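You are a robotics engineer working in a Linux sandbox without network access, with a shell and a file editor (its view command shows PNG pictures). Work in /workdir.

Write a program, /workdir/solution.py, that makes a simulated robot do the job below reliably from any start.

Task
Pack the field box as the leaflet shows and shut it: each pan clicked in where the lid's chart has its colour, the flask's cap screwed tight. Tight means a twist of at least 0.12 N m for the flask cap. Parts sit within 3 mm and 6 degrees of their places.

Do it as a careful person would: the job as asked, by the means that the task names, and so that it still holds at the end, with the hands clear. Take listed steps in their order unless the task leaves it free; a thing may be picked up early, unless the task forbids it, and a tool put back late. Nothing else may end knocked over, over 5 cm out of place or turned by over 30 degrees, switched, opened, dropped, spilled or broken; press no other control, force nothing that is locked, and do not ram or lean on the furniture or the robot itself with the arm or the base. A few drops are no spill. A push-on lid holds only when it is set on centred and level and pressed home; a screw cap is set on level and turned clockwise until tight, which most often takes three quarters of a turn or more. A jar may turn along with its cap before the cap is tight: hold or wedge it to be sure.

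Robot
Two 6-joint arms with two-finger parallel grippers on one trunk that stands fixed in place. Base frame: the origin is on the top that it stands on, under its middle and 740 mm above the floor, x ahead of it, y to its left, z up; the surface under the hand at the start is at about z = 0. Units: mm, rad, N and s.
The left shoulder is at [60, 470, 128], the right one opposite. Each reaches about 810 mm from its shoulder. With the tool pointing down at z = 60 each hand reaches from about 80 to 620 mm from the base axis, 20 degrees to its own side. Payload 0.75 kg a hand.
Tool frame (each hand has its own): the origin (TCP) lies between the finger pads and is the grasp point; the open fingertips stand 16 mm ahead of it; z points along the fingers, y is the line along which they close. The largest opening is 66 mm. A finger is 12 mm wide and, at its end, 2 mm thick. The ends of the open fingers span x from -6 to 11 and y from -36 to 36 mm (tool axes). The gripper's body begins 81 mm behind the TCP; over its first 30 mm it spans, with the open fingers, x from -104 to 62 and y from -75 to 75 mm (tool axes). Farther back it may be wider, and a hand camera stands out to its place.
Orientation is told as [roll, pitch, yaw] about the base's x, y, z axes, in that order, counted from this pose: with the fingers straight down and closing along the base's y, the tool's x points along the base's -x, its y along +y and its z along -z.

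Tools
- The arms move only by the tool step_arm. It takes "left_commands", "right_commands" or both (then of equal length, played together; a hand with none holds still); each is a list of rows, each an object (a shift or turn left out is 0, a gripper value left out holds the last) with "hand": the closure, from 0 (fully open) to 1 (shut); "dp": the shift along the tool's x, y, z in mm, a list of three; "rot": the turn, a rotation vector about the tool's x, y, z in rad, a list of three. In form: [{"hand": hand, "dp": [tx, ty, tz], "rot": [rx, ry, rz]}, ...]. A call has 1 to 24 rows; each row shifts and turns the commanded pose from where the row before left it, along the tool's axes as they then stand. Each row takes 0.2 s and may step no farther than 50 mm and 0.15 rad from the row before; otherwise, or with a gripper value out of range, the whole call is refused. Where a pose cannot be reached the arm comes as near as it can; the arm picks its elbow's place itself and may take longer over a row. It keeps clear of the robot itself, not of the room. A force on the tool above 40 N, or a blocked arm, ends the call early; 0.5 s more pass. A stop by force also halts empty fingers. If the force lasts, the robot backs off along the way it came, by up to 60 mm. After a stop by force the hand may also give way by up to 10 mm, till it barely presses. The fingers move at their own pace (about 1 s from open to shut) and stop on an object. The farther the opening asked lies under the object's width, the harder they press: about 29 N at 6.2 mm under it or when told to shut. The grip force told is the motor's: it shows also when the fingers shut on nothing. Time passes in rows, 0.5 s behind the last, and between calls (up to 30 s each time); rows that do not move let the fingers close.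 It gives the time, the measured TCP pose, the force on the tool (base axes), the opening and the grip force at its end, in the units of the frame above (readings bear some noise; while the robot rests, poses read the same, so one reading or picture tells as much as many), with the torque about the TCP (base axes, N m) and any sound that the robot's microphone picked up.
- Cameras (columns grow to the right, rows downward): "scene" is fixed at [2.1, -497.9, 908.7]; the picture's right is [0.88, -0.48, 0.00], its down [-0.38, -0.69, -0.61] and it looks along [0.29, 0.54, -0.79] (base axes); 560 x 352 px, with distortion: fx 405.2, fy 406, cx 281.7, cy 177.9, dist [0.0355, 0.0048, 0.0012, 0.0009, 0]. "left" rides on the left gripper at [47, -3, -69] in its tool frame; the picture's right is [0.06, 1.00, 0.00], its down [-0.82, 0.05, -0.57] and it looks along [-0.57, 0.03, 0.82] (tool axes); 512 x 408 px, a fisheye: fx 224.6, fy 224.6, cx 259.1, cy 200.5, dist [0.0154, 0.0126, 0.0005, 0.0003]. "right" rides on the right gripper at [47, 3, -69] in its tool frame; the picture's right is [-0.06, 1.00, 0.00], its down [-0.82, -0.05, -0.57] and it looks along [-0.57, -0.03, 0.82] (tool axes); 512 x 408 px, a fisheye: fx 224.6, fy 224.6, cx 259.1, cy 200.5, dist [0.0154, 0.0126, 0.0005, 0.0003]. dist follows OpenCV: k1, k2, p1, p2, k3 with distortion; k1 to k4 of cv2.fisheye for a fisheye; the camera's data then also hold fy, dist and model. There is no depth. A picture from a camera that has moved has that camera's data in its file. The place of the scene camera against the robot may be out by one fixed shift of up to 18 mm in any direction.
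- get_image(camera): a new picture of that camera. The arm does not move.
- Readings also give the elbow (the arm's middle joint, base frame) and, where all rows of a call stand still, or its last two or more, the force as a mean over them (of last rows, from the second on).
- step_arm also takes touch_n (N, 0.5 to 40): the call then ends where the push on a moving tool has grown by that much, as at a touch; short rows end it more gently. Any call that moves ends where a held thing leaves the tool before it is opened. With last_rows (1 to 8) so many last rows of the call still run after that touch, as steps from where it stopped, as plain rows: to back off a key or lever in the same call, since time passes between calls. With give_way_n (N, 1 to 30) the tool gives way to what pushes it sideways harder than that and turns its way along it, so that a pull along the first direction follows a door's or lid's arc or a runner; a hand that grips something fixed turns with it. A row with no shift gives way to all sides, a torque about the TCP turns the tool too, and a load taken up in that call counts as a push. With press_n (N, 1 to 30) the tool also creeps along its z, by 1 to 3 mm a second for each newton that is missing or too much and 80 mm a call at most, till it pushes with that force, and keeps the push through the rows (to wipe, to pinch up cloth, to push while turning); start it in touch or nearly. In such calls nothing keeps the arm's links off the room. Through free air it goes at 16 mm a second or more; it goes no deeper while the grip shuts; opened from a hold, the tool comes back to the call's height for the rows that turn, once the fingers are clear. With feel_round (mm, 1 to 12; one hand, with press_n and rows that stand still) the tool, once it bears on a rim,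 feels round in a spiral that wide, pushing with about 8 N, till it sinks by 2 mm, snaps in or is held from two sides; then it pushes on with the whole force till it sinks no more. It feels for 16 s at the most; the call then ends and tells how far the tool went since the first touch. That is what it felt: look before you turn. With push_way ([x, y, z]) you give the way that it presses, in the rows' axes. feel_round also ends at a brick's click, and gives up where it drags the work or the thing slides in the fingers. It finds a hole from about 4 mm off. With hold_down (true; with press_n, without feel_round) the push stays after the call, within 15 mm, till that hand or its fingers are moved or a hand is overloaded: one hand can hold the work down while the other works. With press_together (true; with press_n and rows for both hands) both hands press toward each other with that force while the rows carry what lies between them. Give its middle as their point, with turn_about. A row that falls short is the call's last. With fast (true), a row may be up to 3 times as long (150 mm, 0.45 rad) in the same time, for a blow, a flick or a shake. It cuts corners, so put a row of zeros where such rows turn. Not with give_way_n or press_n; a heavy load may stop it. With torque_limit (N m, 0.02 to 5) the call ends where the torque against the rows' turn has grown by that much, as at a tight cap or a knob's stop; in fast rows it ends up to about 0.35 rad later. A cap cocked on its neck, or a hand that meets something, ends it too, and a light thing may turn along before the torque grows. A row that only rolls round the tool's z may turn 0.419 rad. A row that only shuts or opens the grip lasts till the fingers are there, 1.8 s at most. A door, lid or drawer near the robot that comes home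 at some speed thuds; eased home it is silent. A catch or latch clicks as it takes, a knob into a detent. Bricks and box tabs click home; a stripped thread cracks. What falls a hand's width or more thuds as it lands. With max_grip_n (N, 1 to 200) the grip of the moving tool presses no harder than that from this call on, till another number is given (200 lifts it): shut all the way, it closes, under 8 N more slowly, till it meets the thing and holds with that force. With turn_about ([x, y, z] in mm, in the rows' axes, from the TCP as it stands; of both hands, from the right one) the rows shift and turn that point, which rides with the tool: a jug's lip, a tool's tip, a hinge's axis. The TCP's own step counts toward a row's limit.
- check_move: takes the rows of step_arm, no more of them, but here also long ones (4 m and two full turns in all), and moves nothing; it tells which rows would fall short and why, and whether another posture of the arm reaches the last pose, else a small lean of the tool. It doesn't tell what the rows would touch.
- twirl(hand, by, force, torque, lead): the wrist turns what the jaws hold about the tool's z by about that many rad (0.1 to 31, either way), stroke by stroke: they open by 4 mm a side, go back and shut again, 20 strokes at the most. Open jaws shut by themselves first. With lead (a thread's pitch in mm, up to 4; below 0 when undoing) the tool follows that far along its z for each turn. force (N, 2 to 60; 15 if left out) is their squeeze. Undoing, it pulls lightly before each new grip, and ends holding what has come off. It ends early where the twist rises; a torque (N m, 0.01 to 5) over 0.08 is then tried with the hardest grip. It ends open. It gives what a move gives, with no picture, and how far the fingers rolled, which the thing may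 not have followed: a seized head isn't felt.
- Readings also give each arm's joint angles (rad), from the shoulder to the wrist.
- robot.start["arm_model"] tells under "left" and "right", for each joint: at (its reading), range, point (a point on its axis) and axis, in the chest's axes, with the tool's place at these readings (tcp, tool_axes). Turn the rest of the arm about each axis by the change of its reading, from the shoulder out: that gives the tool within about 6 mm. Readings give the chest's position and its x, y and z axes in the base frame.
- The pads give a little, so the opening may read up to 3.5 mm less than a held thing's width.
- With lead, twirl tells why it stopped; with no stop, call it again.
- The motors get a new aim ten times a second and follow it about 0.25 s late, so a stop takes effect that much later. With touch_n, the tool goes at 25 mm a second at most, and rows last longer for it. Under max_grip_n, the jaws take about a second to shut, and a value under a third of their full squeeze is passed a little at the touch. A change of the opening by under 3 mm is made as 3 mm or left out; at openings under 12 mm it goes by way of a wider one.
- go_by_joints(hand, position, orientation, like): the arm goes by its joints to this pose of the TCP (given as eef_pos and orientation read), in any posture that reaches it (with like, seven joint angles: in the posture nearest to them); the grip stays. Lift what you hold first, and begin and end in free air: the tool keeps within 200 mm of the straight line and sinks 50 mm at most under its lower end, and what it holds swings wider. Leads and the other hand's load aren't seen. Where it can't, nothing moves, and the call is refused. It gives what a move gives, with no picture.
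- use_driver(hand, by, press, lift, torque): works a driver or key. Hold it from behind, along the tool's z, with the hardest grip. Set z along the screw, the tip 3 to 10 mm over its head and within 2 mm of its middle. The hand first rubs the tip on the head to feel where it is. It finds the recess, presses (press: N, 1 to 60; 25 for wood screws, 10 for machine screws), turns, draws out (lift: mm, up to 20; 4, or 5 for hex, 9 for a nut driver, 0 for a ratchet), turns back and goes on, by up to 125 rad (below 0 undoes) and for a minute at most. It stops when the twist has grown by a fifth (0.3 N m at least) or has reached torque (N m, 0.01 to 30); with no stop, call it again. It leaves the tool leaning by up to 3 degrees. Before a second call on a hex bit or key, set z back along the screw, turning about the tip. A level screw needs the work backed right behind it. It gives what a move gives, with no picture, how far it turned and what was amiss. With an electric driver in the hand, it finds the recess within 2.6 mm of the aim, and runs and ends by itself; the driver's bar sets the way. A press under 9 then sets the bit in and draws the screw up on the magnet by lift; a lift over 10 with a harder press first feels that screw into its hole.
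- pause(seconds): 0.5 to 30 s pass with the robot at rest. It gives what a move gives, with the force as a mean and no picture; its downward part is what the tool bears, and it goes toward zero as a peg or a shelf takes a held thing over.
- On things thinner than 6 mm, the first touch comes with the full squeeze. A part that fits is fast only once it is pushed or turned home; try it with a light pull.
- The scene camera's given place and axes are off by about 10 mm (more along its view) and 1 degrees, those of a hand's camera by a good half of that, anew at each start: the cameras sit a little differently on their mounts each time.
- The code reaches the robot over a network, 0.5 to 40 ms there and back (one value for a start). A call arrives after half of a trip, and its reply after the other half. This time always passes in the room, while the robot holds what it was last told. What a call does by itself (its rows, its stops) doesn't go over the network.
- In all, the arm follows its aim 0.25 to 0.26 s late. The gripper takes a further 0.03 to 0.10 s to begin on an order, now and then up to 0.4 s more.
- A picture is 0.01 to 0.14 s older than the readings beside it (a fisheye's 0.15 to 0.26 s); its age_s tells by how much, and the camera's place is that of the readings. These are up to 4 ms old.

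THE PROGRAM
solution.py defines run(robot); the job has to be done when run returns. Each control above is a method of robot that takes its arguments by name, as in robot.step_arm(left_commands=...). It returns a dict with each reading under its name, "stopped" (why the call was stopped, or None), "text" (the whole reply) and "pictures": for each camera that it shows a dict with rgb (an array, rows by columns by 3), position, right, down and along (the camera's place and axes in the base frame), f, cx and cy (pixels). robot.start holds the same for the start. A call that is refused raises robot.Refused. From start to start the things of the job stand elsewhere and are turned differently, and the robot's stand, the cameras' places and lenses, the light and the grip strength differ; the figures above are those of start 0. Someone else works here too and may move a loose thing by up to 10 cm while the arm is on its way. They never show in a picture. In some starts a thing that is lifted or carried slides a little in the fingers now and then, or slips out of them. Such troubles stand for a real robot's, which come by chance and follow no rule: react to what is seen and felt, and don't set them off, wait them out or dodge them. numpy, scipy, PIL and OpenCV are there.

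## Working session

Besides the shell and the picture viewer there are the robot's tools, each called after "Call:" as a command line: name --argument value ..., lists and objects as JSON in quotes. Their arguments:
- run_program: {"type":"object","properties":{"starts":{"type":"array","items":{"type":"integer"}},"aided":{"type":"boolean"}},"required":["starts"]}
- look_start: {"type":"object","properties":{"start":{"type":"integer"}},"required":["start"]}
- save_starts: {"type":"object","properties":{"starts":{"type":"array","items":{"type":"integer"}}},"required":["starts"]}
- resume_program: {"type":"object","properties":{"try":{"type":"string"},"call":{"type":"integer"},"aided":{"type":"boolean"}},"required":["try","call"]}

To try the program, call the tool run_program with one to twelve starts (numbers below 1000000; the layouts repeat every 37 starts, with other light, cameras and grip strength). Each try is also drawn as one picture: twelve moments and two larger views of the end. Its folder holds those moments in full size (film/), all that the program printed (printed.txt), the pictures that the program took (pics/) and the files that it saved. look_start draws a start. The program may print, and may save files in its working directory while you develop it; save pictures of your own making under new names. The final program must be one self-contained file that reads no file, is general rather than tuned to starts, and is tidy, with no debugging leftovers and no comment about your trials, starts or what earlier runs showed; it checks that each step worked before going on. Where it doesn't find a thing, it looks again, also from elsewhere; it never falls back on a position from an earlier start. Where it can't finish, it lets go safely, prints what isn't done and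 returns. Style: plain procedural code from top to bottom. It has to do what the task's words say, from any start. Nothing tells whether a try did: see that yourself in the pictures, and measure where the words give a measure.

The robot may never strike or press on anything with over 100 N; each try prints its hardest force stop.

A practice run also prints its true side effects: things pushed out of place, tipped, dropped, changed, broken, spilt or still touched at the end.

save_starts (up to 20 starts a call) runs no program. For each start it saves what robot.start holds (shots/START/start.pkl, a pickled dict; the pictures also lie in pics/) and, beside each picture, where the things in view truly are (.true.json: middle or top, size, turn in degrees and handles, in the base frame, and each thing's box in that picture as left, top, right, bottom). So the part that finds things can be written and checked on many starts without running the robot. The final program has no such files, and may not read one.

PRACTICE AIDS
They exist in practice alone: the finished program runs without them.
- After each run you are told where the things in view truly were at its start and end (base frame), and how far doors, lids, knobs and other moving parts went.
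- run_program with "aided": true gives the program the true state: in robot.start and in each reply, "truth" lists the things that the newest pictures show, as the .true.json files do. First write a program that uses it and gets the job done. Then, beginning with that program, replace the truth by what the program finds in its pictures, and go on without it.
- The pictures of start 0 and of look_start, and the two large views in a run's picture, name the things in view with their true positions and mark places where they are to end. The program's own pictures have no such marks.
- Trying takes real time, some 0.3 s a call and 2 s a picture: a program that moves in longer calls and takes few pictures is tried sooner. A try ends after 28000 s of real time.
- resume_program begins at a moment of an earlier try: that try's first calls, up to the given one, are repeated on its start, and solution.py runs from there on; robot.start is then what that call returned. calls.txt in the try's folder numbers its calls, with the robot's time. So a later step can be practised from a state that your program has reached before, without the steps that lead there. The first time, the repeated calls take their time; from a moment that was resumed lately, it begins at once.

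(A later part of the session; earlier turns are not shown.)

View /workdir/tmp/o.png

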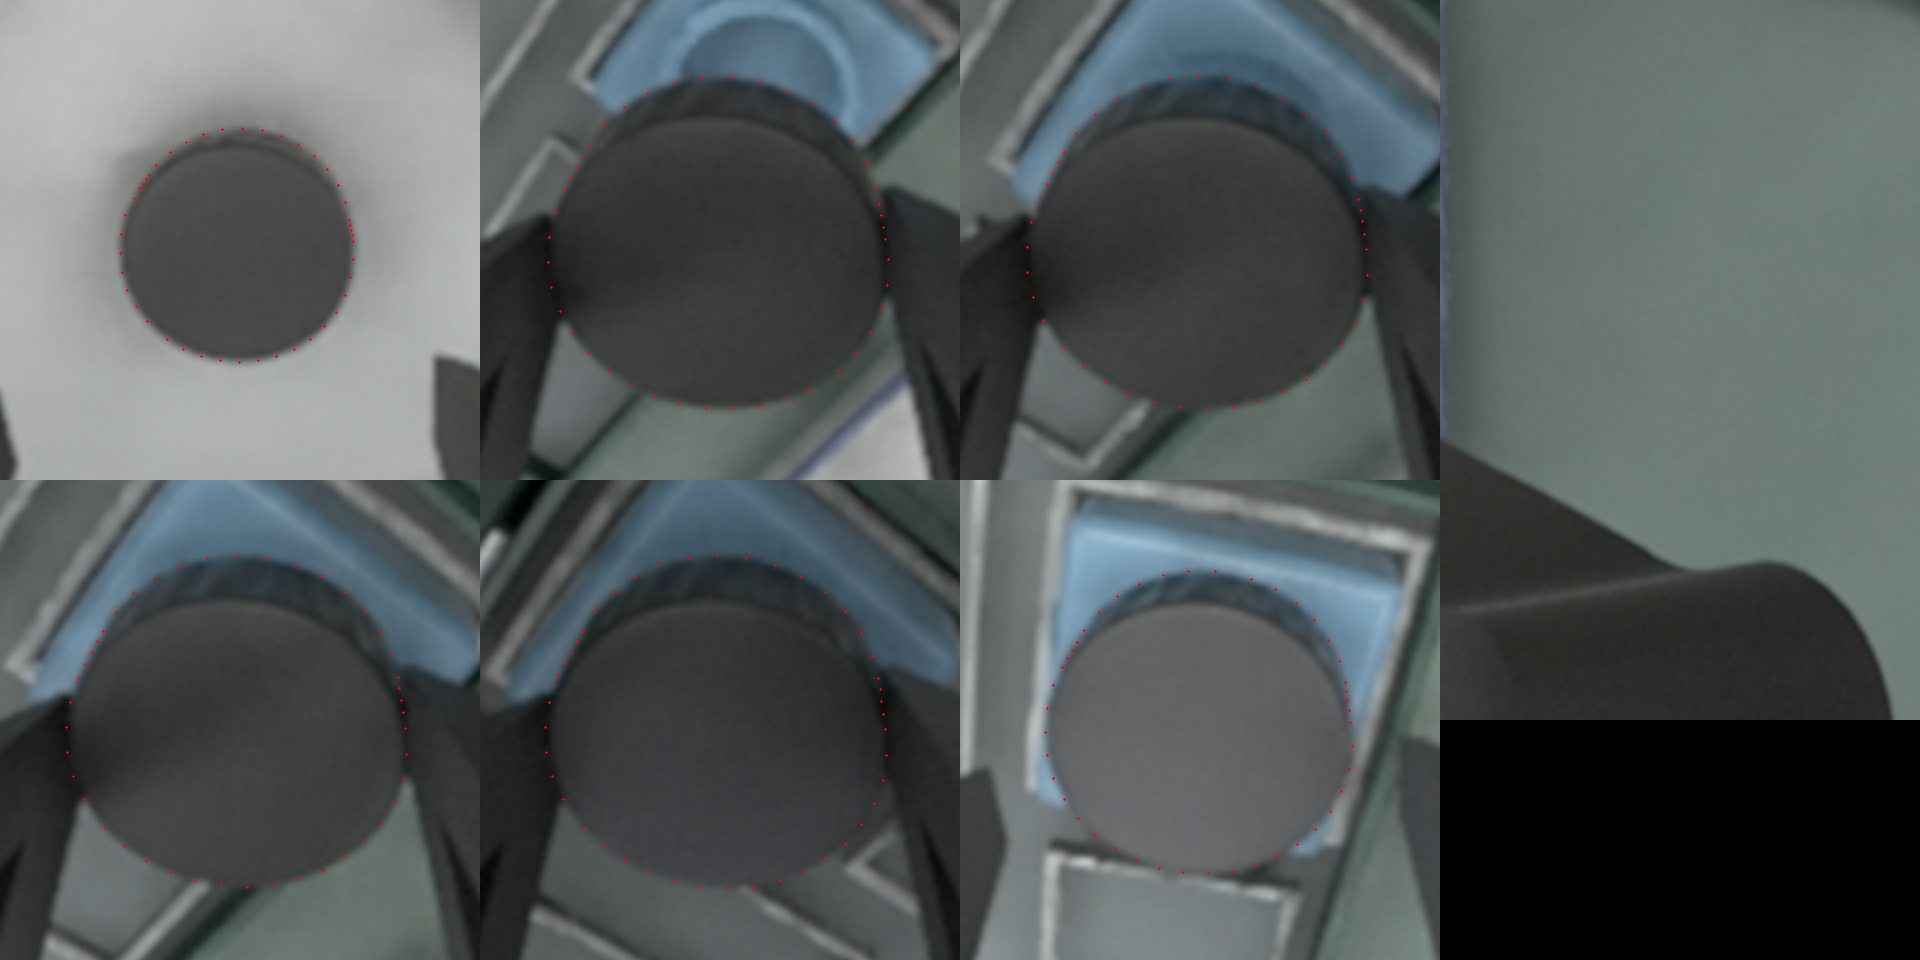

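```bash
cd /workdir && ls && wc -l src/*.py && cat mk.sh devlog.py && cat src/a_math.py
```

```text
base0.py
base1.py
dev.py
devlog.py
exp1.py
exp2.py
exp3.py
exp4.py
exp5.py
exp6.py
exp7.py
exp8.py
geo.py
kin.py
lib0.py
log.txt
mk.sh
pics
res.py
runs
sheet.py
shots
solution.py
src
start0
state.py
tmp
  296 src/a_math.py
  142 src/a_parts.py
  369 src/b_vision.py
  246 src/c_plan.py
  156 src/d_motion.py
  119 src/e_survey.py
  143 src/f_handle.py
 1471 total
cat src/[a-h]_*.py devlog.py "$@" > solution.py


import pickle, time
LOG = open('log.txt', 'w')
np.set_printoptions(precision=2, suppress=True, linewidth=220)
def note(*a):
    print('%6.1f' % W['reply']['time'], *[('%.2f' % x if isinstance(x, float) else x) for x in a], file=LOG, flush=True)
def dump(name):
    pickle.dump({k: v for k, v in W.items() if k != 'robot'}, open(name + '.pkl', 'wb'))
_look = look
def look(hand):
    r = W["robot"].get_image(camera=hand); p = r["pictures"][hand]
    v = view_of(hand, p, W["reply"]); n = W['n'] = W.get('n', -1) + 1
    v['truth'] = W['truth'] = r.get('truth')
    keep = {k: x for k, x in W.items() if k not in ('robot', 'reply', 'views')}
    pickle.dump({'pic': p, 'r': {k: x for k, x in W['reply'].items() if k != 'pictures'}, 'truth': r.get('truth'), 'hand': hand, 'W': keep}, open('V_%d.pkl' % n, 'wb'))
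    note('look', n, hand, tips(hand)[:3, 3])
    return v
def truth(name):
    for t in W.get('truth') or []:
        if name in t['name']:
            b = [x for x in W['truth'] if x['name'] == 'field box']
            c = apply(inv(flat(*b[0]['centre'][:2], np.radians(b[0]['yaw']))), t['centre']) if b else None
            return t['centre'], t['yaw'], t['tilt'], t['foot_top_z'], c
DEG = [1, 1, 1, 57.3, 57.3, 57.3]
"""Pack the field box as its leaflet shows and shut it.

Lengths are in mm and angles in rad. A pose is a 4x4 matrix. The box's frame has
its origin on the table under the box's middle, x to the right as seen from the
front and y toward the hinge. A part's frame has its origin under the part's
middle and x along its length.
"""
import functools
import itertools
import operator

import cv2
import numpy as np
from scipy.ndimage import gaussian_filter1d, map_coordinates
from scipy.optimize import linear_sum_assignment
from scipy.spatial.transform import Rotation

inv = np.linalg.inv
norm = np.linalg.norm
first = operator.itemgetter(0)
PI = np.pi
HANDS = ("left", "right")

# Everything that the program learns while it runs.
W = {}


class Trouble(Exception):
    """A step did not work."""


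# ---------------------------------------------------------------- geometry

def rot_x(a):
    c, s = np.cos(a), np.sin(a)
    return np.array([[1, 0, 0], [0, c, -s], [0, s, c]])


def rot_y(a):
    c, s = np.cos(a), np.sin(a)
    return np.array([[c, 0, s], [0, 1, 0], [-s, 0, c]])


def rot_z(a):
    c, s = np.cos(a), np.sin(a)
    return np.array([[c, -s, 0], [s, c, 0], [0, 0, 1]])


def pose(R=None, t=(0, 0, 0)):
    T = np.eye(4)
    if R is not None:
        T[:3, :3] = R
    T[:3, 3] = t
    return T


def flat(x, y, yaw, z=0.0):
    return pose(rot_z(yaw), (x, y, z))


def turn_of(R):
    return Rotation.from_matrix(R).as_rotvec()


def turned(v):
    return cv2.Rodrigues(np.asarray(v, float))[0]


def from_vector(x):
    return pose(turned(x[3:6]), x[:3])


def to_vector(T):
    return np.r_[T[:3, 3], turn_of(T[:3, :3])]


def apply(T, points):
    return np.asarray(points, float) @ T[:3, :3].T + T[:3, 3]


def shifted(T, d):
    return pose(T[:3, :3], T[:3, 3] + d)


def raised(T, dz):
    return shifted(T, np.array([0, 0, dz]))


def yaw_of(T):
    return np.arctan2(T[1, 0], T[0, 0])


def tilt_of(T):
    return np.arccos(np.clip(abs(T[2, 2]), 0, 1))


def wrap(a, period=2 * PI):
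    return (a + period / 2) % period - period / 2


def unit(v):
    return v / (norm(v, axis=-1, keepdims=True) + 1e-12)


def solve(residuals, x, prior, scale, rounds=4):
    """Robust Gauss-Newton fit. `prior` holds the spreads of x about zero.

    Returns x and its information matrix without the prior.
    """
    x = np.array(x, float)
    prior = np.asarray(prior, float)
    for _ in range(rounds):
        r = residuals(x)
        J = np.stack([(residuals(x + d) - r) / d.sum() for d in np.diag(prior * 1e-4)], 1)
        weight = 1 / (scale ** 2 + r ** 2)
        info = J.T @ (J * weight[:, None])
        x -= np.linalg.solve(info + np.diag(prior ** -2), J.T @ (r * weight) + x / prior ** 2)
    return x, info


# -------------------------------------------------------------- kinematics

SHOULDER = {"left": np.array([60, 470, 127.9]), "right": np.array([60, -470, 127.9])}
DOWN = np.diag([-1.0, 1, -1])
UPPER_ARM, CRANK = np.hypot(59.55, 300), np.arctan2(59.55, 300)
FOREARM, WRIST_TO_TCP, TCP_TO_TIP = 300.0, 199.7, 16.0
TIP = pose(t=(0, 0, TCP_TO_TIP))
JOINT_LOW = np.array([-2.9, -1.7, 0.36, -2.6, 0.25, -2.9])
JOINT_HIGH = np.array([2.9, 1.18, 3.0, 2.6, 2.1, 2.9])


def arm_points(shoulder, q):
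    """The elbow, the wrist and the pose of the fingertips' middle."""
    R = rot_z(q[0]) @ rot_y(q[1])
    elbow = shoulder + R @ [59.55, 0, 300]
    R = R @ rot_y(q[2])
    wrist = elbow + R[:, 2] * FOREARM
    R = R @ rot_z(q[3]) @ rot_y(q[4]) @ rot_z(q[5])
    return elbow, wrist, pose(R, wrist + R[:, 2] * (WRIST_TO_TCP + TCP_TO_TIP))


def forward(shoulder, q):
    return arm_points(shoulder, q)[2]


def backward(shoulder, T):
    """The joint angles, elbow up, that put the fingertips at T."""
    w = T[:3, 3] - (WRIST_TO_TCP + TCP_TO_TIP) * T[:3, 2] - shoulder
    swing = np.arctan2(w[1], w[0])
    cosine = (w @ w - UPPER_ARM ** 2 - FOREARM ** 2) / (2 * UPPER_ARM * FOREARM)
    bend = np.arccos(np.clip(cosine, -1, 1))
    lean = np.arctan2(np.hypot(w[0], w[1]), w[2]) - np.arctan2(
        FOREARM * np.sin(bend), UPPER_ARM + FOREARM * np.cos(bend))
    M = (rot_z(swing) @ rot_y(lean + bend)).T @ T[:3, :3]
    return np.array([swing, lean - CRANK, bend + CRANK, np.arctan2(M[1, 2], M[0, 2]),
                     np.arccos(np.clip(M[2, 2], -1, 1)), np.arctan2(M[2, 1], -M[2, 0])])


def read_pose(hand, reply):
    R = Rotation.from_euler("xyz", reply[hand + "_orientation"]).as_matrix() @ DOWN
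    return pose(R, reply[hand + "_eef_pos"]) @ TIP


def read_joints(hand, reply):
    return backward(SHOULDER[hand], read_pose(hand, reply))


# W["state"] holds what the pictures have taught: for each arm its true joint angles
# minus their readings and the shift of its shoulder, then the box's x, y and yaw.
ARM_SPREAD = [0.025, 0.02, 0.025, 0.05, 0.04, 0.05, 6, 6, 2]


def offsets(hand, state=None):
    return (W["state"] if state is None else state)[9 * HANDS.index(hand):][:6]


def shoulder_of(hand, state=None):
    return SHOULDER[hand] + (W["state"] if state is None else state)[9 * HANDS.index(hand) + 6:][:3]


def box_pose(state=None):
    return flat(*(W["state"] if state is None else state)[18:])


def pose_at(hand, q):
    return forward(shoulder_of(hand), q)


def joints_for(hand, T):
    return backward(shoulder_of(hand), T)


def joints(hand):
    return read_joints(hand, W["reply"]) + offsets(hand)


def tips(hand):
    return pose_at(hand, joints(hand))


# ----------------------------------------------------------------- cameras

def project(lens, points):
    """Pixels of points given in a fisheye camera's frame."""
    k = lens["dist"]
    x, y, z = points[..., 0], points[..., 1], points[..., 2]
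    r = np.hypot(x, y) + 1e-9
    a = np.arctan2(r, z)
    s = a * a
    gain = a * (1 + s * (k[0] + s * (k[1] + s * (k[2] + s * k[3])))) / r
    return np.stack([lens["cx"] + lens["f"] * gain * x, lens["cy"] + lens["fy"] * gain * y], -1)


def sample(image, pixels):
    """Bilinear samples of a float image at an array of pixels."""
    at = [pixels[..., 1], pixels[..., 0]]
    if image.ndim == 2:
        return map_coordinates(image, at, order=1, mode="nearest")
    return np.stack([sample(image[..., c], pixels) for c in range(image.shape[2])], -1)


def along(a, b, count):
    """Marks spread over a line. A mark is a point and the line's direction there."""
    a, b = np.array(a, float), np.array(b, float)
    points = a + (b - a) * ((np.arange(count) + 0.5) / count)[:, None]
    return np.c_[points, np.tile(unit(b - a), (count, 1))]


def outline(x0, x1, y0, y1, z, spacing, corner=2.0):
    """Marks on a level rectangle, anticlockwise."""
    marks = []
    corners = np.array([[x0, y0, z], [x1, y0, z], [x1, y1, z], [x0, y1, z]], float)
    for a, b in zip(corners, np.roll(corners, -1, 0)):
        inset = corner * unit(b - a)
        marks.append(along(a + inset, b - inset, max(2, int(norm(b - a) / spacing))))
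    return np.vstack(marks)


def ring(x, y, z, radius, count):
    """Marks on a level circle, anticlockwise."""
    a = np.arange(count) * 2 * PI / count
    return np.c_[x + radius * np.cos(a), y + radius * np.sin(a), 0 * a + z, -np.sin(a), np.cos(a), 0 * a]


def silhouette(points, eye, spacing=3.0):
    """Marks on the outline that a convex body shows to the eye, anticlockwise."""
    axis = unit(points.mean(0) - eye)
    right = unit(np.cross(axis, np.eye(3)[abs(axis).argmin()]))
    seen = (points - eye) @ np.c_[right, np.cross(axis, right), axis]
    hull = points[cv2.convexHull((seen[:, :2] / seen[:, 2:]).astype(np.float32),
                                 clockwise=True, returnPoints=False)[:, 0]]
    sides = np.roll(hull, -1, 0) - hull
    ends = np.cumsum(norm(sides, axis=1))
    way = np.arange(spacing / 2, ends[-1], spacing)
    k = np.searchsorted(ends, way)
    return np.c_[hull[k] + sides[k] - unit(sides[k]) * (ends[k] - way)[:, None], unit(sides[k])]


def moved(T, marks):
    return np.c_[apply(T, marks[:, :3]), marks[:, 3:] @ T[:3, :3].T]


def line_pixels(lens, marks):
    """Pixels of marks given in the camera's frame, and the normals to their right."""
    pixels = project(lens, marks[:, :3])
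    d = unit(project(lens, marks[:, :3] + 0.3 * marks[:, 3:]) - pixels)
    return pixels, np.c_[-d[:, 1], d[:, 0]]


def line_errors(lens, marks, found):
    pixels, normals = line_pixels(lens, marks)
    return ((found - pixels) * normals).sum(1)


def trace(lens, image, marks, reach, ridge=False):
    """Looks up to `reach` mm to either side of each mark for a bright ridge or a rising edge.

    Returns the pixels found and their contrast.
    """
    pixels, normals = line_pixels(lens, marks)
    scale = lens["f"] / norm(marks[:, :3], axis=1, keepdims=True)
    across, lengthwise = normals * scale, normals[:, ::-1] * [1, -1] * scale
    steps = np.arange(-reach - 4, reach + 4.01, 0.2)
    line = pixels[:, None] + steps[None, :, None] * across[:, None]
    profile = np.mean([sample(image, line + s * lengthwise[:, None]) for s in (-2, -1, 0, 1, 2)], 0)
    sigma = 5 * max(1.1 if ridge else 0.4, 1 / np.median(scale))
    if ridge:
        response = -gaussian_filter1d(profile - profile.mean(1, keepdims=True), sigma, order=2) * sigma ** 2
    else:
        response = gaussian_filter1d(profile, sigma, order=1) * sigma
    before, middle, after = response[:, :-2], response[:, 1:-1], response[:, 2:]
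    peak = (middle >= before) & (middle > after) & (abs(steps[1:-1]) <= reach)
    k = np.where(peak, middle, -np.inf).argmax(1)
    a, b, c = (r[np.arange(len(k)), k] for r in (before, middle, after))
    offset = steps[k + 1] + 0.1 * np.clip((a - c) / (a - 2 * b + c - 1e-9), -1, 1)
    return pixels + offset[:, None] * across, np.where(peak.any(1), b, 0)
```

```bash
cd /workdir && cat src/a_parts.py
```

```text
# -------------------------------------------------------------- the things

def grid(x0, x1, y0, y1, z0=0, z1=0, spacing=1.0):
    """Points that fill a block."""
    axes = [np.linspace(a, b, int(np.ceil((b - a) / spacing)) + 1) for a, b in ((x0, x1), (y0, y1), (z0, z1))]
    return np.stack(np.meshgrid(*axes), -1).reshape(-1, 3)


def rounded_block(length, width, height, radius):
    ball = unit(grid(-1, 1, -1, 1, -1, 1, 0.7)) * radius
    corners = np.array(list(itertools.product((-1, 1), repeat=3))) * (np.array([length, width, height]) / 2 - radius)
    return (corners[:, None] + ball).reshape(-1, 3) + [0, 0, height / 2]


def rod(sections, z):
    """A round body along x, from (x, radius) sections."""
    return np.vstack([ring(0, 0, x, radius, 24)[:, [2, 0, 1]] + [0, 0, z] for x, radius in sections])


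def blob(length, width, x=0.0, gap=2.0):
    """A pattern: points inside a rectangle, and points round it."""
    around = grid(-length / 2 - gap - 5, length / 2 + gap + 5, -width / 2 - gap - 5, width / 2 + gap + 5)
    around = around[(abs(around[:, :2]) > [length / 2 + gap, width / 2 + gap]).any(1)]
    return grid(1 - length / 2, length / 2 - 1, 1 - width / 2, width / 2 - 1) + [x, 0, 0], around + [x, 0, 0]


def lines(marks):
    """A pattern of thin lines."""
    return np.vstack([marks[:, :3] + k * marks[:, 3:] for k in range(-4, 5)]), np.zeros((0, 3))


def rib_marks():
    """The middle lines of the ribs round the box's sockets."""
    marks = []
    edges = np.array([-112.8, -86.7, -59.7, -32.7, -5.7, 20.4])
    for near, far in ((22.6, 57.7), (-27.7, 7.4)):
        marks += [along((x, near + 3, 7), (x, far - 3, 7), 4) for x in edges]
        marks += [along((a + 3, y, 7), (b - 3, y, 7), 3) for a, b in zip(edges, edges[1:]) for y in (near, far)]
    for socket in ((42.9, 69.2, -13.4, 65.6, 8.5), (84.1, 124.4, -28.5, 3.9, 8.5),
                   (62.9, 107.1, -65.3, -43.3, 8.3), (81.1, 127.9, 18.9, 65.7, 11)):
        marks.append(outline(*socket, 8, 3))
    return np.vstack(marks)


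RIBS = rib_marks()
WALL_FEET = outline(-130.3, 130.3, -70, 70, 5, 10, 4) * [1, 1, 1, -1, -1, -1]
WELLS = np.vstack([outline(-67.2, 67.2, -25.2, 25.2, 11, 6, 3)]
                  + [along((x, -22, 11), (x, 22, 11), 8) for x in (-22.7, 22.7)])
FLOOR, TRAY_FLOOR, LID_OPEN = 5.0, 4.0, np.radians(108)
TRAY_HALF = np.array([134, 124])
PAN_SOCKETS = [flat(-100.2 + 27 * i, y, PI / 2, FLOOR) for y in (40.15, -10.15) for i in range(5)]
CHART = np.array([[-89 + 44.5 * i, y, 25] for y in (-100, -48) for i in range(5)])

# A colour is a hue in degrees with the ranges of its saturation and of its brightness against white.
BLACK = (None, (0, 0.17), (0, 0.52))
PAINTS = {"lemon": (55, (0.3, 1), (0.7, 9)), "tangerine": (20, (0.45, 1), (0.88, 9)),
          "vermilion": (0, (0.46, 1), (0.6, 9)), "opera": (-30, (0.25, 1), (0.6, 9)),
          "mauve": (-89, (0.28, 1), (0.3, 9)), "azure": (-132, (0.35, 1), (0.4, 9)),
          "lagoon": (-177, (0.42, 1), (0.4, 9)), "leaf green": (116, (0.33, 1), (0.3, 9)),
          "earth brown": (19, (0.25, 1), (0.25, 0.88)), "black": BLACK}
TRAY_RIM = (-135, (0.15, 1), (0.15, 1.1))

# size: length, width, height.  turns: in how many ways round it is the same.
# colour, pattern, level: what it is searched by, and at what height.
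# body: a convex body of that colour.  edges, ridges: lines on it.  These are fitted.
# grips: (axis along which the fingers close, place along x, opening, cost).
# hold: the height of the fingertips above its bottom.  squeeze: the grip force.
# seat: its place in the box.  entry: how far above its seat it meets the box.
PARTS = {name + " pan": dict(
    size=(32, 22, 13), turns=2, colour=colour, pattern=blob(29, 19), level=13,
    body=grid(-14.65, 14.65, -9.63, 9.63, 13, 13, 99), grips=[(0, 0, 32, 0), (1, 0, 22, 3)],
    hold=6.0, squeeze=200, seat=None, entry=3.0) for name, colour in PAINTS.items()}
PANS = list(PARTS)
PARTS.update({
    "flask": dict(
        size=(42, 42, 27), turns=4, colour=(-152, (0.25, 0.6), (0.2, 9)), pattern=blob(42, 42, gap=5), level=13,
        body=rounded_block(41.5, 41.5, 18, 2), edges=ring(0, 0, 27, 12.5, 24), grips=[(0, 0, 42, 0), (1, 0, 42, 0)],
        hold=8.0, squeeze=200, seat=flat(104.5, 42.3, 0, FLOOR), entry=6.5),
    "cap": dict(
        size=(35, 35, 12), turns=12, colour=BLACK, pattern=blob(30, 30, gap=6), level=8,
        body=np.vstack([ring(0, 0, z, 17.4, 48)[:, :3] for z in (0, 12)]), grips=[(0, 0, 35, 0)],
        hold=4.0, squeeze=200, seat=flat(104.5, 42.3, 0, FLOOR + 19), entry=8.0),
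    "sponge": dict(
        size=(36, 28, 22), turns=2, colour=(45, (0.3, 1), (0.3, 9)), pattern=blob(36, 28, gap=6), level=13,
        body=rounded_block(35.3, 27.3, 22.5, 3), grips=[(0, 0, 36, 0), (1, 0, 28, 0)],
        hold=9.0, squeeze=8, seat=flat(104.25, -12.3, 0, FLOOR), entry=5.0),
    "tube": dict(
        size=(72, 22, 16), turns=1, colour=(None, (0, 0.6), (0, 0.55)), level=11,
        pattern=(np.vstack([grid(26, 35, -4, 4), grid(5, 12, -6, 6)]),
                 np.vstack([grid(-26, 1, -7, 7), grid(15, 22, -5, 5), grid(24, 38, 9, 12), grid(24, 38, -12, -9)])),
        edges=np.vstack([along((23, 3, 15.8), (23, -3, 15.8), 4), along((14, -5, 15.3), (14, 5, 15.3), 5),
                         along((6.1, 6, 14), (6.1, -6, 14), 5), along((-28, -8, 4), (-28, 8, 4), 5),
                         along((24, -5.3, 9), (35, -5.3, 9), 4), along((35, 5.3, 9), (24, 5.3, 9), 4),
                         along((0, -8.7, 8), (-27, -10, 5), 8), along((-27, 10, 5), (0, 8.7, 8), 8)]),
        grips=[(1, -3, 18, 0)],
        hold=4.5, squeeze=12, seat=flat(56.05, 26.1, PI / 2, FLOOR), entry=5.0),
    "brush": dict(
        size=(135, 11, 11), turns=1, colour=(1, (0.35, 1), (0.2, 9)), pattern=blob(104, 10, -15.5), level=14,
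        body=rod([(-67.5, 3), (-65, 4.9), (33, 5.45)], 5.5),
        edges=along((35, -2.5, 10.5), (35, 2.5, 10.5), 4),
        grips=[(1, 0, 11, 0), (1, -50, 11, 1), (1, 12, 11, 0.3)],
        hold=1.5, squeeze=200, seat=flat(-45.4, -52.4, 0, 10), entry=6.0, rests=8.5),
    "eraser": dict(
        size=(40, 18, 16), turns=2, colour=(4, (0.18, 0.45), (0.4, 9)), pattern=blob(40, 18, gap=5), level=10,
        body=rounded_block(40, 18, 16, 1.5), grips=[(0, 0, 40, 0), (1, 0, 18, 0)],
        hold=7.0, squeeze=15, seat=flat(85, -54.3, 0, FLOOR), entry=5.0),
    "insert": dict(
        size=(162, 52, 11), turns=2, colour=None, pattern=lines(WELLS), level=11,
        ridges=WELLS, grips=[(1, 0, 52, 0), (1, 22, 52, 0.5), (1, -22, 52, 0.5)],
        hold=3.0, squeeze=200, seat=flat(-46.2, 14.6, 0, FLOOR + 13), entry=14.0),
})


def solid(name, T, x0, x1, y0, y1, z0, z1):
    low, high = np.array([x0, y0, z0], float), np.array([x1, y1, z1], float)
    return name, T @ pose(t=(low + high) / 2), (high - low) / 2


def part_solids(name, T, grown=0.0):
    x, y, z = np.array(PARTS[name]["size"]) / [2, 2, 1] + grown
    if name == "flask":
        return [solid(name, T, -x, x, -y, y, 0, z - 9), solid(name, T, -14, 14, -14, 14, 0, z)]
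    return [solid(name, T, -x, x, -y, y, 0, z)]


def lid_pose(angle):
    """The lid's frame: on the hinge, with y and z as the box has them when it is shut."""
    return box_pose() @ pose(rot_x(-angle), (0, 76, 13))


def lid_solids():
    T = lid_pose(W["lid"])
    return [solid("lid", T, *block) for block in (
        (-133, 133, -147, 0, 24, 28), (-133, 133, -148, -143, 0, 28), (-133, 133, -4, 0, 0, 28),
        (-134, -130, -147, 0, 0, 28), (130, 134, -147, 0, 0, 28), (-20, 20, -155, -147, 2, 14))]


def place_of(name):
    """Where a part was last seen. Parts in the box are kept in the box's frame."""
    return box_pose() @ W["boxed"][name] if name in W["boxed"] else W["loose"].get(name)
```

```bash
cd /workdir && cat src/b_vision.py
```

```text
# ------------------------------------------------------------------ seeing

FINGER_UP = np.array([0.199, 0.436, -1])
FINGER_DOWN = np.array([-0.353, 0.095, -1])


def finger_corners(opening):
    """For each finger the ends of its tip and the edges that rise from them."""
    for side in (1, -1):
        mirror = np.array([1, side, 1])
        yield (side, mirror * [9.1, opening / 2 + 1.7, 0], mirror * FINGER_UP,
               mirror * [-0.8, opening / 2, 0], mirror * FINGER_DOWN)


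def finger_marks(opening):
    marks = []
    for side, outer, up, inner, down in finger_corners(opening):
        lines = np.vstack([along(outer + 30 * up, outer + 2 * up, 10),
                           along(inner + [7.5, 0, 0], inner + [1.5, 0, 0], 6),
                           along(inner + 2 * down, inner + 35 * down, 10)])
        marks.append(lines * [1, 1, 1, side, side, side])
    return np.vstack(marks)


def view_of(hand, picture, reply):
    rgb = np.asarray(picture["rgb"], np.float32)
    return {"hand": hand, "lens": {k: picture[k] for k in ("f", "fy", "cx", "cy", "dist")},
            "rgb": rgb, "grey": np.log(rgb.mean(2) + 4), "opening": reply[hand + "_width"],
            "joints": read_joints(hand, reply)}


def look(hand):
    return view_of(hand, W["robot"].get_image(camera=hand)["pictures"][hand], W["reply"])


def tips_in(view, state=None):
    hand = view["hand"]
    return forward(shoulder_of(hand, state), view["joints"] + offsets(hand, state))


def camera_in(view):
    return tips_in(view) @ W[view["hand"]]["mount"]


def find_mount(hand, views):
    """Finds where the camera sits on the hand from the outlines of the fingers."""
    picture = W["robot"].start["pictures"][hand]
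    axes = Rotation.from_matrix(np.array([picture[k] for k in ("right", "down", "along")]).T).as_matrix()
    given = inv(read_pose(hand, W["robot"].start)) @ pose(axes, picture["position"])
    shifts = np.array(list(itertools.product(np.arange(-18, 18.1, 1.5), repeat=3)))
    score = 0
    for view in views:
        marks = finger_marks(view["opening"])
        normals = line_pixels(view["lens"], moved(inv(given), marks))[1]
        pixels = project(view["lens"], apply(inv(given), marks[:, :3] - shifts[:, None]))
        grey = cv2.GaussianBlur(view["grey"], (0, 0), 1.5)
        score += np.clip(sample(grey, pixels + 2 * normals) - sample(grey, pixels - 2 * normals), -0.2, 0.3).mean(1)

    def mount(x):
        return shifted(given @ pose(turned(x[3:])), x[:3])

    def marks_at(x, view):
        return moved(inv(mount(x)), finger_marks(view["opening"]))

    x = np.r_[shifts[score.argmax()], 0, 0, 0]
    for reach in (2.5, 1.5, 1.0):
        seen = [trace(v["lens"], np.sqrt(v["rgb"].mean(2)), marks_at(x, v), reach) for v in views]
        x = solve(lambda y: np.concatenate([line_errors(v["lens"], marks_at(y, v), found)[contrast > 0.15]
                                            for v, (found, contrast) in zip(views, seen)]),
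                  x, [5, 5, 6, 0.008, 0.008, 0.008], 0.4)[0]
    W[hand]["mount"] = mount(x)


def open_pixels(view):
    """A mask of the picture without the fingers and the dark border."""
    if "open" not in view:
        lens, camera = view["lens"], inv(W[view["hand"]]["mount"])
        mask = np.zeros(view["grey"].shape, np.uint8)
        cv2.circle(mask, (int(lens["cx"]), int(lens["cy"])), 246, 1, -1)
        rise = np.linspace(0, 1, 20)[:, None]
        for side, outer, up, inner, down in finger_corners(view["opening"]):
            rim = np.vstack([(outer + 75 * rise * up)[::-1], inner + 95 * rise * down])
            pixels = np.vstack([project(lens, apply(camera, rim)), [[lens["cx"] + side * 400, 500]]])
            cv2.fillPoly(mask, [np.round(pixels).astype(np.int32)], 0)
        view["open"] = cv2.erode(mask, np.ones((7, 7), np.uint8), borderValue=0).astype(np.float32)
    return view["open"]


def hidden(eye, points, solids):
    """Which points lie behind one of the solids, seen from the eye."""
    behind = np.zeros(len(points), bool)
    for _, T, half in solids:
        start, ends = apply(inv(T), eye), apply(inv(T), points)
        a, b = (-half - start) / (ends - start + 1e-9), (half - start) / (ends - start + 1e-9)
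        enters, leaves = np.minimum(a, b).max(1), np.maximum(a, b).min(1)
        behind |= (enters < leaves) & (enters < 1) & (leaves > 0)
    return behind


def in_sight(view, camera, points, solids=()):
    pixels = project(view["lens"], apply(inv(camera), points))
    return (sample(open_pixels(view), pixels) > 0.99) & ~hidden(camera[:3, 3], points, solids)


def balanced(view):
    """The picture without its colour cast."""
    if "balanced" not in view:
        pixels = cv2.blur(view["rgb"], (3, 3))[open_pixels(view) > 0] + 3
        pixels = pixels[pixels.max(1) < 252]
        pixels = pixels[pixels.min(1) >= np.percentile(pixels.min(1), 90)]
        view["balanced"] = (view["rgb"] + 3) / np.median(pixels / pixels.mean(1, keepdims=True), 0)
    return view["balanced"]


def hue_axis(hue):
    return np.cos(np.radians(hue - np.array([0, 120, 240], np.float32))) / 1.5


def likeness(rgb, white, colour):
    """How well each pixel has a colour, from 0 to 1."""
    hue, saturations, values = colour
    top = rgb.max(-1) + 1e-3
    result = 1
    for measure, (low, high) in ((1 - rgb.min(-1) / top, saturations), (top / white, values)):
        result = result * np.clip(0.5 + np.minimum(measure - low if low else 1, high - measure) / 0.08, 0, 1)
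    if hue is not None:
        off = np.arctan2(rgb @ hue_axis(hue + 90), rgb @ hue_axis(hue))
        result = result * np.clip(2 - abs(off) / 0.12, 0, 1)
    return result


def contrast_image(view, colour):
    """An image that is darker on things of this colour than round them."""
    rgb = balanced(view)
    weights = np.full(3, 1 / 3) if colour[0] is None else -hue_axis(colour[0])
    return rgb @ weights.astype(np.float32) / np.percentile(rgb[::4, ::4], 85)


# --------------------------------------------------------------- searching

MAP_STEP = 1.25


def map_of(view, centre, reach, level):
    """The picture laid onto a level plane round a point, as a map whose rows follow y."""
    x, y = (c + np.arange(-reach, reach, MAP_STEP) for c in centre[:2])
    points = np.stack(np.broadcast_arrays(x[None], y[:, None], level), -1)
    camera = camera_in(view)
    pixels = project(view["lens"], apply(inv(camera), points)).astype(np.float32)
    rgb, seen = (cv2.remap(image, pixels, None, cv2.INTER_LINEAR) for image in (balanced(view), open_pixels(view)))
    seen = (seen > 0.99) & (norm(points[..., :2] - camera[:2, 3], axis=-1) < 1.5 * camera[2, 3])
    if W["lid"] is not None:
        lid = solid("lid", lid_pose(W["lid"]), -136, 136, -151, 3, -3, 31)
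        coarse = points[::2, ::2]
        behind = hidden(camera[:3, 3], coarse.reshape(-1, 3), [lid]).reshape(coarse.shape[:2])
        seen &= ~behind.repeat(2, 0).repeat(2, 1)[:len(y), :len(x)]
    rgb = cv2.GaussianBlur(rgb, (0, 0), 0.7)
    white = cv2.blur(cv2.dilate(rgb.min(2) * seen, np.ones((45, 45))), (11, 11))
    white = np.maximum(white, 0.75 * np.percentile(balanced(view)[::4, ::4].min(2), 97))
    return {"x": x, "y": y, "rgb": rgb, "white": white, "seen": seen}


def ridges_in(plan):
    """Thin bright lines on a plain ground, from -1 to 1."""
    grey, rgb = np.log(plan["rgb"].mean(2) + 1), cv2.GaussianBlur(plan["rgb"], (0, 0), 2)
    ridges = cv2.GaussianBlur(grey, (0, 0), 0.9) - cv2.GaussianBlur(grey, (0, 0), 3)
    return np.clip(ridges / 0.03, -1, 1) * (rgb.max(2) < 1.2 * rgb.min(2))


def search(plan, image, unseen, pattern, yaws):
    """For each yaw the best score of a pattern on a map with its x, y and yaw, the best first."""
    image = np.where(plan["seen"], image, unseen).astype(np.float32)
    half = int(norm(np.vstack(pattern)[:, :2], axis=1).max() / MAP_STEP) + 2
    matches = []
    for yaw in yaws:
        kernel = np.zeros((2 * half + 1,) * 2, np.float32)
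        for points, sign in zip(pattern, (1, -1)):
            cells = np.round(points @ rot_z(yaw).T / MAP_STEP).astype(int) + half
            np.add.at(kernel, (cells[:, 1], cells[:, 0]), sign / max(len(points), 1))
        _, score, _, (i, j) = cv2.minMaxLoc(cv2.filter2D(image, -1, kernel, borderType=cv2.BORDER_REPLICATE))
        matches.append((score, plan["x"][i], plan["y"][j], yaw))
    return sorted(matches, reverse=True)


def search_box(view, centre, reach, yaws):
    """The x, y and yaw at which the pattern of the box's ribs matches the picture best."""
    plan = map_of(view, centre, reach, 7)
    return search(plan, ridges_in(plan), 0, lines(RIBS), yaws)[0][1:]


def search_tray(view):
    """The score and pose of the tray under the camera."""
    plan = map_of(view, camera_in(view)[:3, 3], 260, 12)
    rim = cv2.GaussianBlur(likeness(plan["rgb"], plan["white"], TRAY_RIM), (0, 0), 1.5)
    pattern = [lines(outline(-x, x, -y, y, 0, 8, 15))[0] for x, y in (TRAY_HALF, TRAY_HALF - 8)]
    score, *place = search(plan, rim, 0, pattern, np.radians(np.arange(-90, 90, 2)))[0]
    return score, flat(*place)


def support(point):
    """The height of the table or tray at a point."""
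    return TRAY_FLOOR * any((abs(apply(inv(T), point)[:2]) < TRAY_HALF).all() for T in W["trays"])


def find_part(view, plan, name):
    """How well a part is seen on a map of a picture, from 0 to 1, and its pose."""
    part, best, tried = PARTS[name], (0, None), []
    period = 2 * PI / part["turns"]
    if part["colour"] is None:
        image, unseen = ridges_in(plan), 0
    else:
        image, unseen = likeness(plan["rgb"], plan["white"], part["colour"]), 0.3
        if (image * plan["seen"]).sum() < 50:
            return best
    for score, x, y, yaw in search(plan, image, unseen, part["pattern"],
                                   np.arange(0, period, min(0.2, 6 / part["size"][0]))):
        if score < 0.5 or len(tried) == 5 or best[0] > 0.9:
            break
        if all(np.hypot(x - a, y - b) > 10 or abs(wrap(yaw - c, period)) > 0.45 for a, b, c in tried):
            tried.append((x, y, yaw))
            T = flat(x, y, yaw, support([x, y, 0]) + part.get("rests", 0))
            T, share = fit_part(view, name, T, [5, 5, 2, 0.01, 0.01, 0.3])
            best = max(best, (0.7 * share + 0.3 * score, T), key=first)
    return best


# ----------------------------------------------------------------- fitting

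def part_features(view, name, eye, scale=1):
    """Groups of (marks, image, is a ridge) that a part shows to an eye in its own frame."""
    part = PARTS[name]
    groups = [(part[kind], view["grey"], kind == "ridges") for kind in ("edges", "ridges") if kind in part]
    if "body" in part:
        groups.append((silhouette(part["body"] * scale, eye), contrast_image(view, part["colour"]), False))
    return groups


def fit(lens, groups, seen_from, y, reaches):
    """Fits a pose with six standard normal parameters to the lines in a picture.

    Returns the parameters, their information, and how many marks were met.
    """
    def errors(y):
        T = seen_from(y)
        return np.concatenate([line_errors(lens, moved(T, marks), found)[contrast > 0.02]
                               for (marks, _, _), (found, contrast) in zip(groups, traced)])

    for reach in reaches:
        traced = [trace(lens, image, moved(seen_from(y), marks), reach, ridge) for marks, image, ridge in groups]
        y, info = solve(errors, y, np.ones(6), reach / 2.5)
    middle = apply(seen_from(y), np.vstack([g[0] for g in groups])[:, :3].mean(0))
    return y, info, (abs(errors(y)) < max(0.6, 0.75 * lens["f"] / norm(middle))).sum()


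def best_shift(lens, groups, seen_from, reach):
    """The level shift of the marks, up to `reach`, with which they meet a picture's lines best."""
    shifts = grid(-reach, reach, -reach, reach, spacing=1.2)
    score = 0
    for marks, image, ridge in groups:
        marks = moved(seen_from, marks)
        across = line_pixels(lens, marks)[1] * lens["f"] / norm(marks[:, :3], axis=1, keepdims=True)
        pixels = project(lens, marks[:, :3] + (shifts @ seen_from[:3, :3].T)[:, None])
        image = cv2.GaussianBlur(image, (0, 0), 1.0)
        before, after = (sample(image, pixels + s * across) for s in ((-2.5, 2.5) if ridge else (-1, 1)))
        response = sample(image, pixels) - np.maximum(before, after) if ridge else after - before
        score += np.clip(response / 0.1, 0, 1).sum(1)
    return shifts[(score * (1 - 0.1 * (norm(shifts, axis=1) / reach) ** 2)).argmax()]


def in_view(view, T, groups, solids):
    """The groups, in a frame at T, without the marks that are hidden."""
    groups = [(marks[in_sight(view, camera_in(view), apply(T, marks[:, :3]), solids)], image, ridge)
              for marks, image, ridge in groups]
    return [g for g in groups if len(g[0])]


def fit_part(view, name, T, spread, reaches=(5, 3, 1.5), held=False):
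    """Fits a part near the pose T. Returns its pose and the share of its marks that were met.

    `spread` is how far it may be off, in its own axes or, if it is held, in the hand's.
    """
    camera, share, scale = camera_in(view), 0, 1
    middle = pose((inv(T) @ tips_in(view))[:3, :3] if held else None, (0, 0, PARTS[name]["size"][2] / 2))
    if held and name == "sponge":
        scale = np.where(abs(middle[:3, 1]) > 0.7, (view["opening"] - 1.5) / np.array(PARTS[name]["size"]), 1)
    start, y = T @ middle, np.zeros(6)

    def placed(y):
        return start @ from_vector(y * spread) @ inv(middle)

    for reaches in (reaches, reaches[1:]):
        groups = part_features(view, name, apply(inv(placed(y)), camera[:3, 3]), scale)
        total = sum(len(g[0]) for g in groups)
        groups = in_view(view, placed(y), groups, lid_solids() + covers(name))
        if not groups:
            return T, 0
        y, _, met = fit(view["lens"], groups, lambda y: inv(camera) @ placed(y), y, reaches)
        share = met / max(sum(len(g[0]) for g in groups), 0.4 * total)
    return placed(y), share


def covers(name):
    """The packed parts that may hide a part, but for pans from each other."""
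    return [s for other in W["boxed"] if other != name and not (other in PANS and name in PANS)
            for s in part_solids(other, place_of(other), 0.5 if other in PANS else 2.5)]


def box_features(view):
    """The ribs, walls and packed parts that should be in sight, in the box's frame."""
    box, held = box_pose(), W[view["hand"]]["held"]
    eye = apply(inv(box), camera_in(view)[:3, 3])
    solids = lid_solids() + (part_solids(held[0], tips_in(view) @ held[1], 3) if held else [])
    facing = ((eye - WALL_FEET[:, :3]) * np.cross(WALL_FEET[:, 3:], [0, 0, 1])).sum(1) > 0.3 * eye[2]
    groups = in_view(view, box, [(RIBS, view["grey"], True), (WALL_FEET[facing], view["grey"], False)],
                     sum((part_solids(name, place_of(name), 2.5) for name in W["boxed"]), solids))
    for name, T in W["boxed"].items():
        features = [(moved(T, marks[::2]), image, ridge)
                    for marks, image, ridge in part_features(view, name, apply(inv(T), eye))]
        groups += in_view(view, box, features, solids + covers(name))
    return groups


def fit_box(view, guess=None):
    """Fits the box in a picture, and refines the arm's offsets and the box's place with it.

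    Returns the pose of the fingertips in the box's frame, or None if the fit is poor.
    """
    state, mount = W["state"], W[view["hand"]]["mount"]
    expected = inv(box_pose()) @ tips_in(view)
    slopes = np.stack([to_vector(inv(expected) @ inv(box_pose(state + d)) @ tips_in(view, state + d)) / 1e-5
                       for d in np.eye(len(state)) * 1e-5], 1)
    root = np.linalg.cholesky(slopes @ W["spread"] @ slopes.T + np.diag([1, 1, 0.7, 0.004, 0.004, 0.005]) ** 2)
    groups = box_features(view)
    total = sum(len(g[0]) for g in groups)
    if total < 20:
        return None
    start = expected if guess is None else inv(guess) @ tips_in(view)
    start = shifted(start, -best_shift(view["lens"], groups, inv(start @ mount), 12))
    y, info, met = fit(view["lens"], groups, lambda y: inv(expected @ from_vector(root @ y) @ mount),
                       inv(root) @ to_vector(inv(expected) @ start), (4, 3, 2, 1.4))
    view["fit"] = (int(met), total, y)
    if met < 0.65 * total:
        return None
    gain = W["spread"] @ slopes.T @ inv(root).T
    W["state"] = state + gain @ y
    W["spread"] = W["spread"] - gain @ (np.eye(6) - inv(np.eye(6) + info / 2)) @ gain.T
    return expected @ from_vector(root @ y)


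def reset_box(place):
    W["state"], W["spread"] = np.r_[W["state"][:18], place], W["spread"].copy()
    W["spread"][18:], W["spread"][:, 18:] = 0, 0
    W["spread"][18:, 18:] = np.diag([20, 20, 0.1]) ** 2


def find_box(view):
    """As fit_box, but the box is searched for if it is no longer where it was."""
    W["spread"][18:, 18:] += np.diag([0.4, 0.4, 0.002]) ** 2
    seen = fit_box(view)
    if seen is None:
        before = W["state"], W["spread"]
        reset_box(search_box(view, W["state"][18:20], 260, W["state"][20] + np.radians(np.arange(-40, 41, 2))))
        seen = fit_box(view)
        note("box searched", W["state"][18:], view.get("fit"))  #dev
        if seen is None:
            W["state"], W["spread"] = before
    return seen
```

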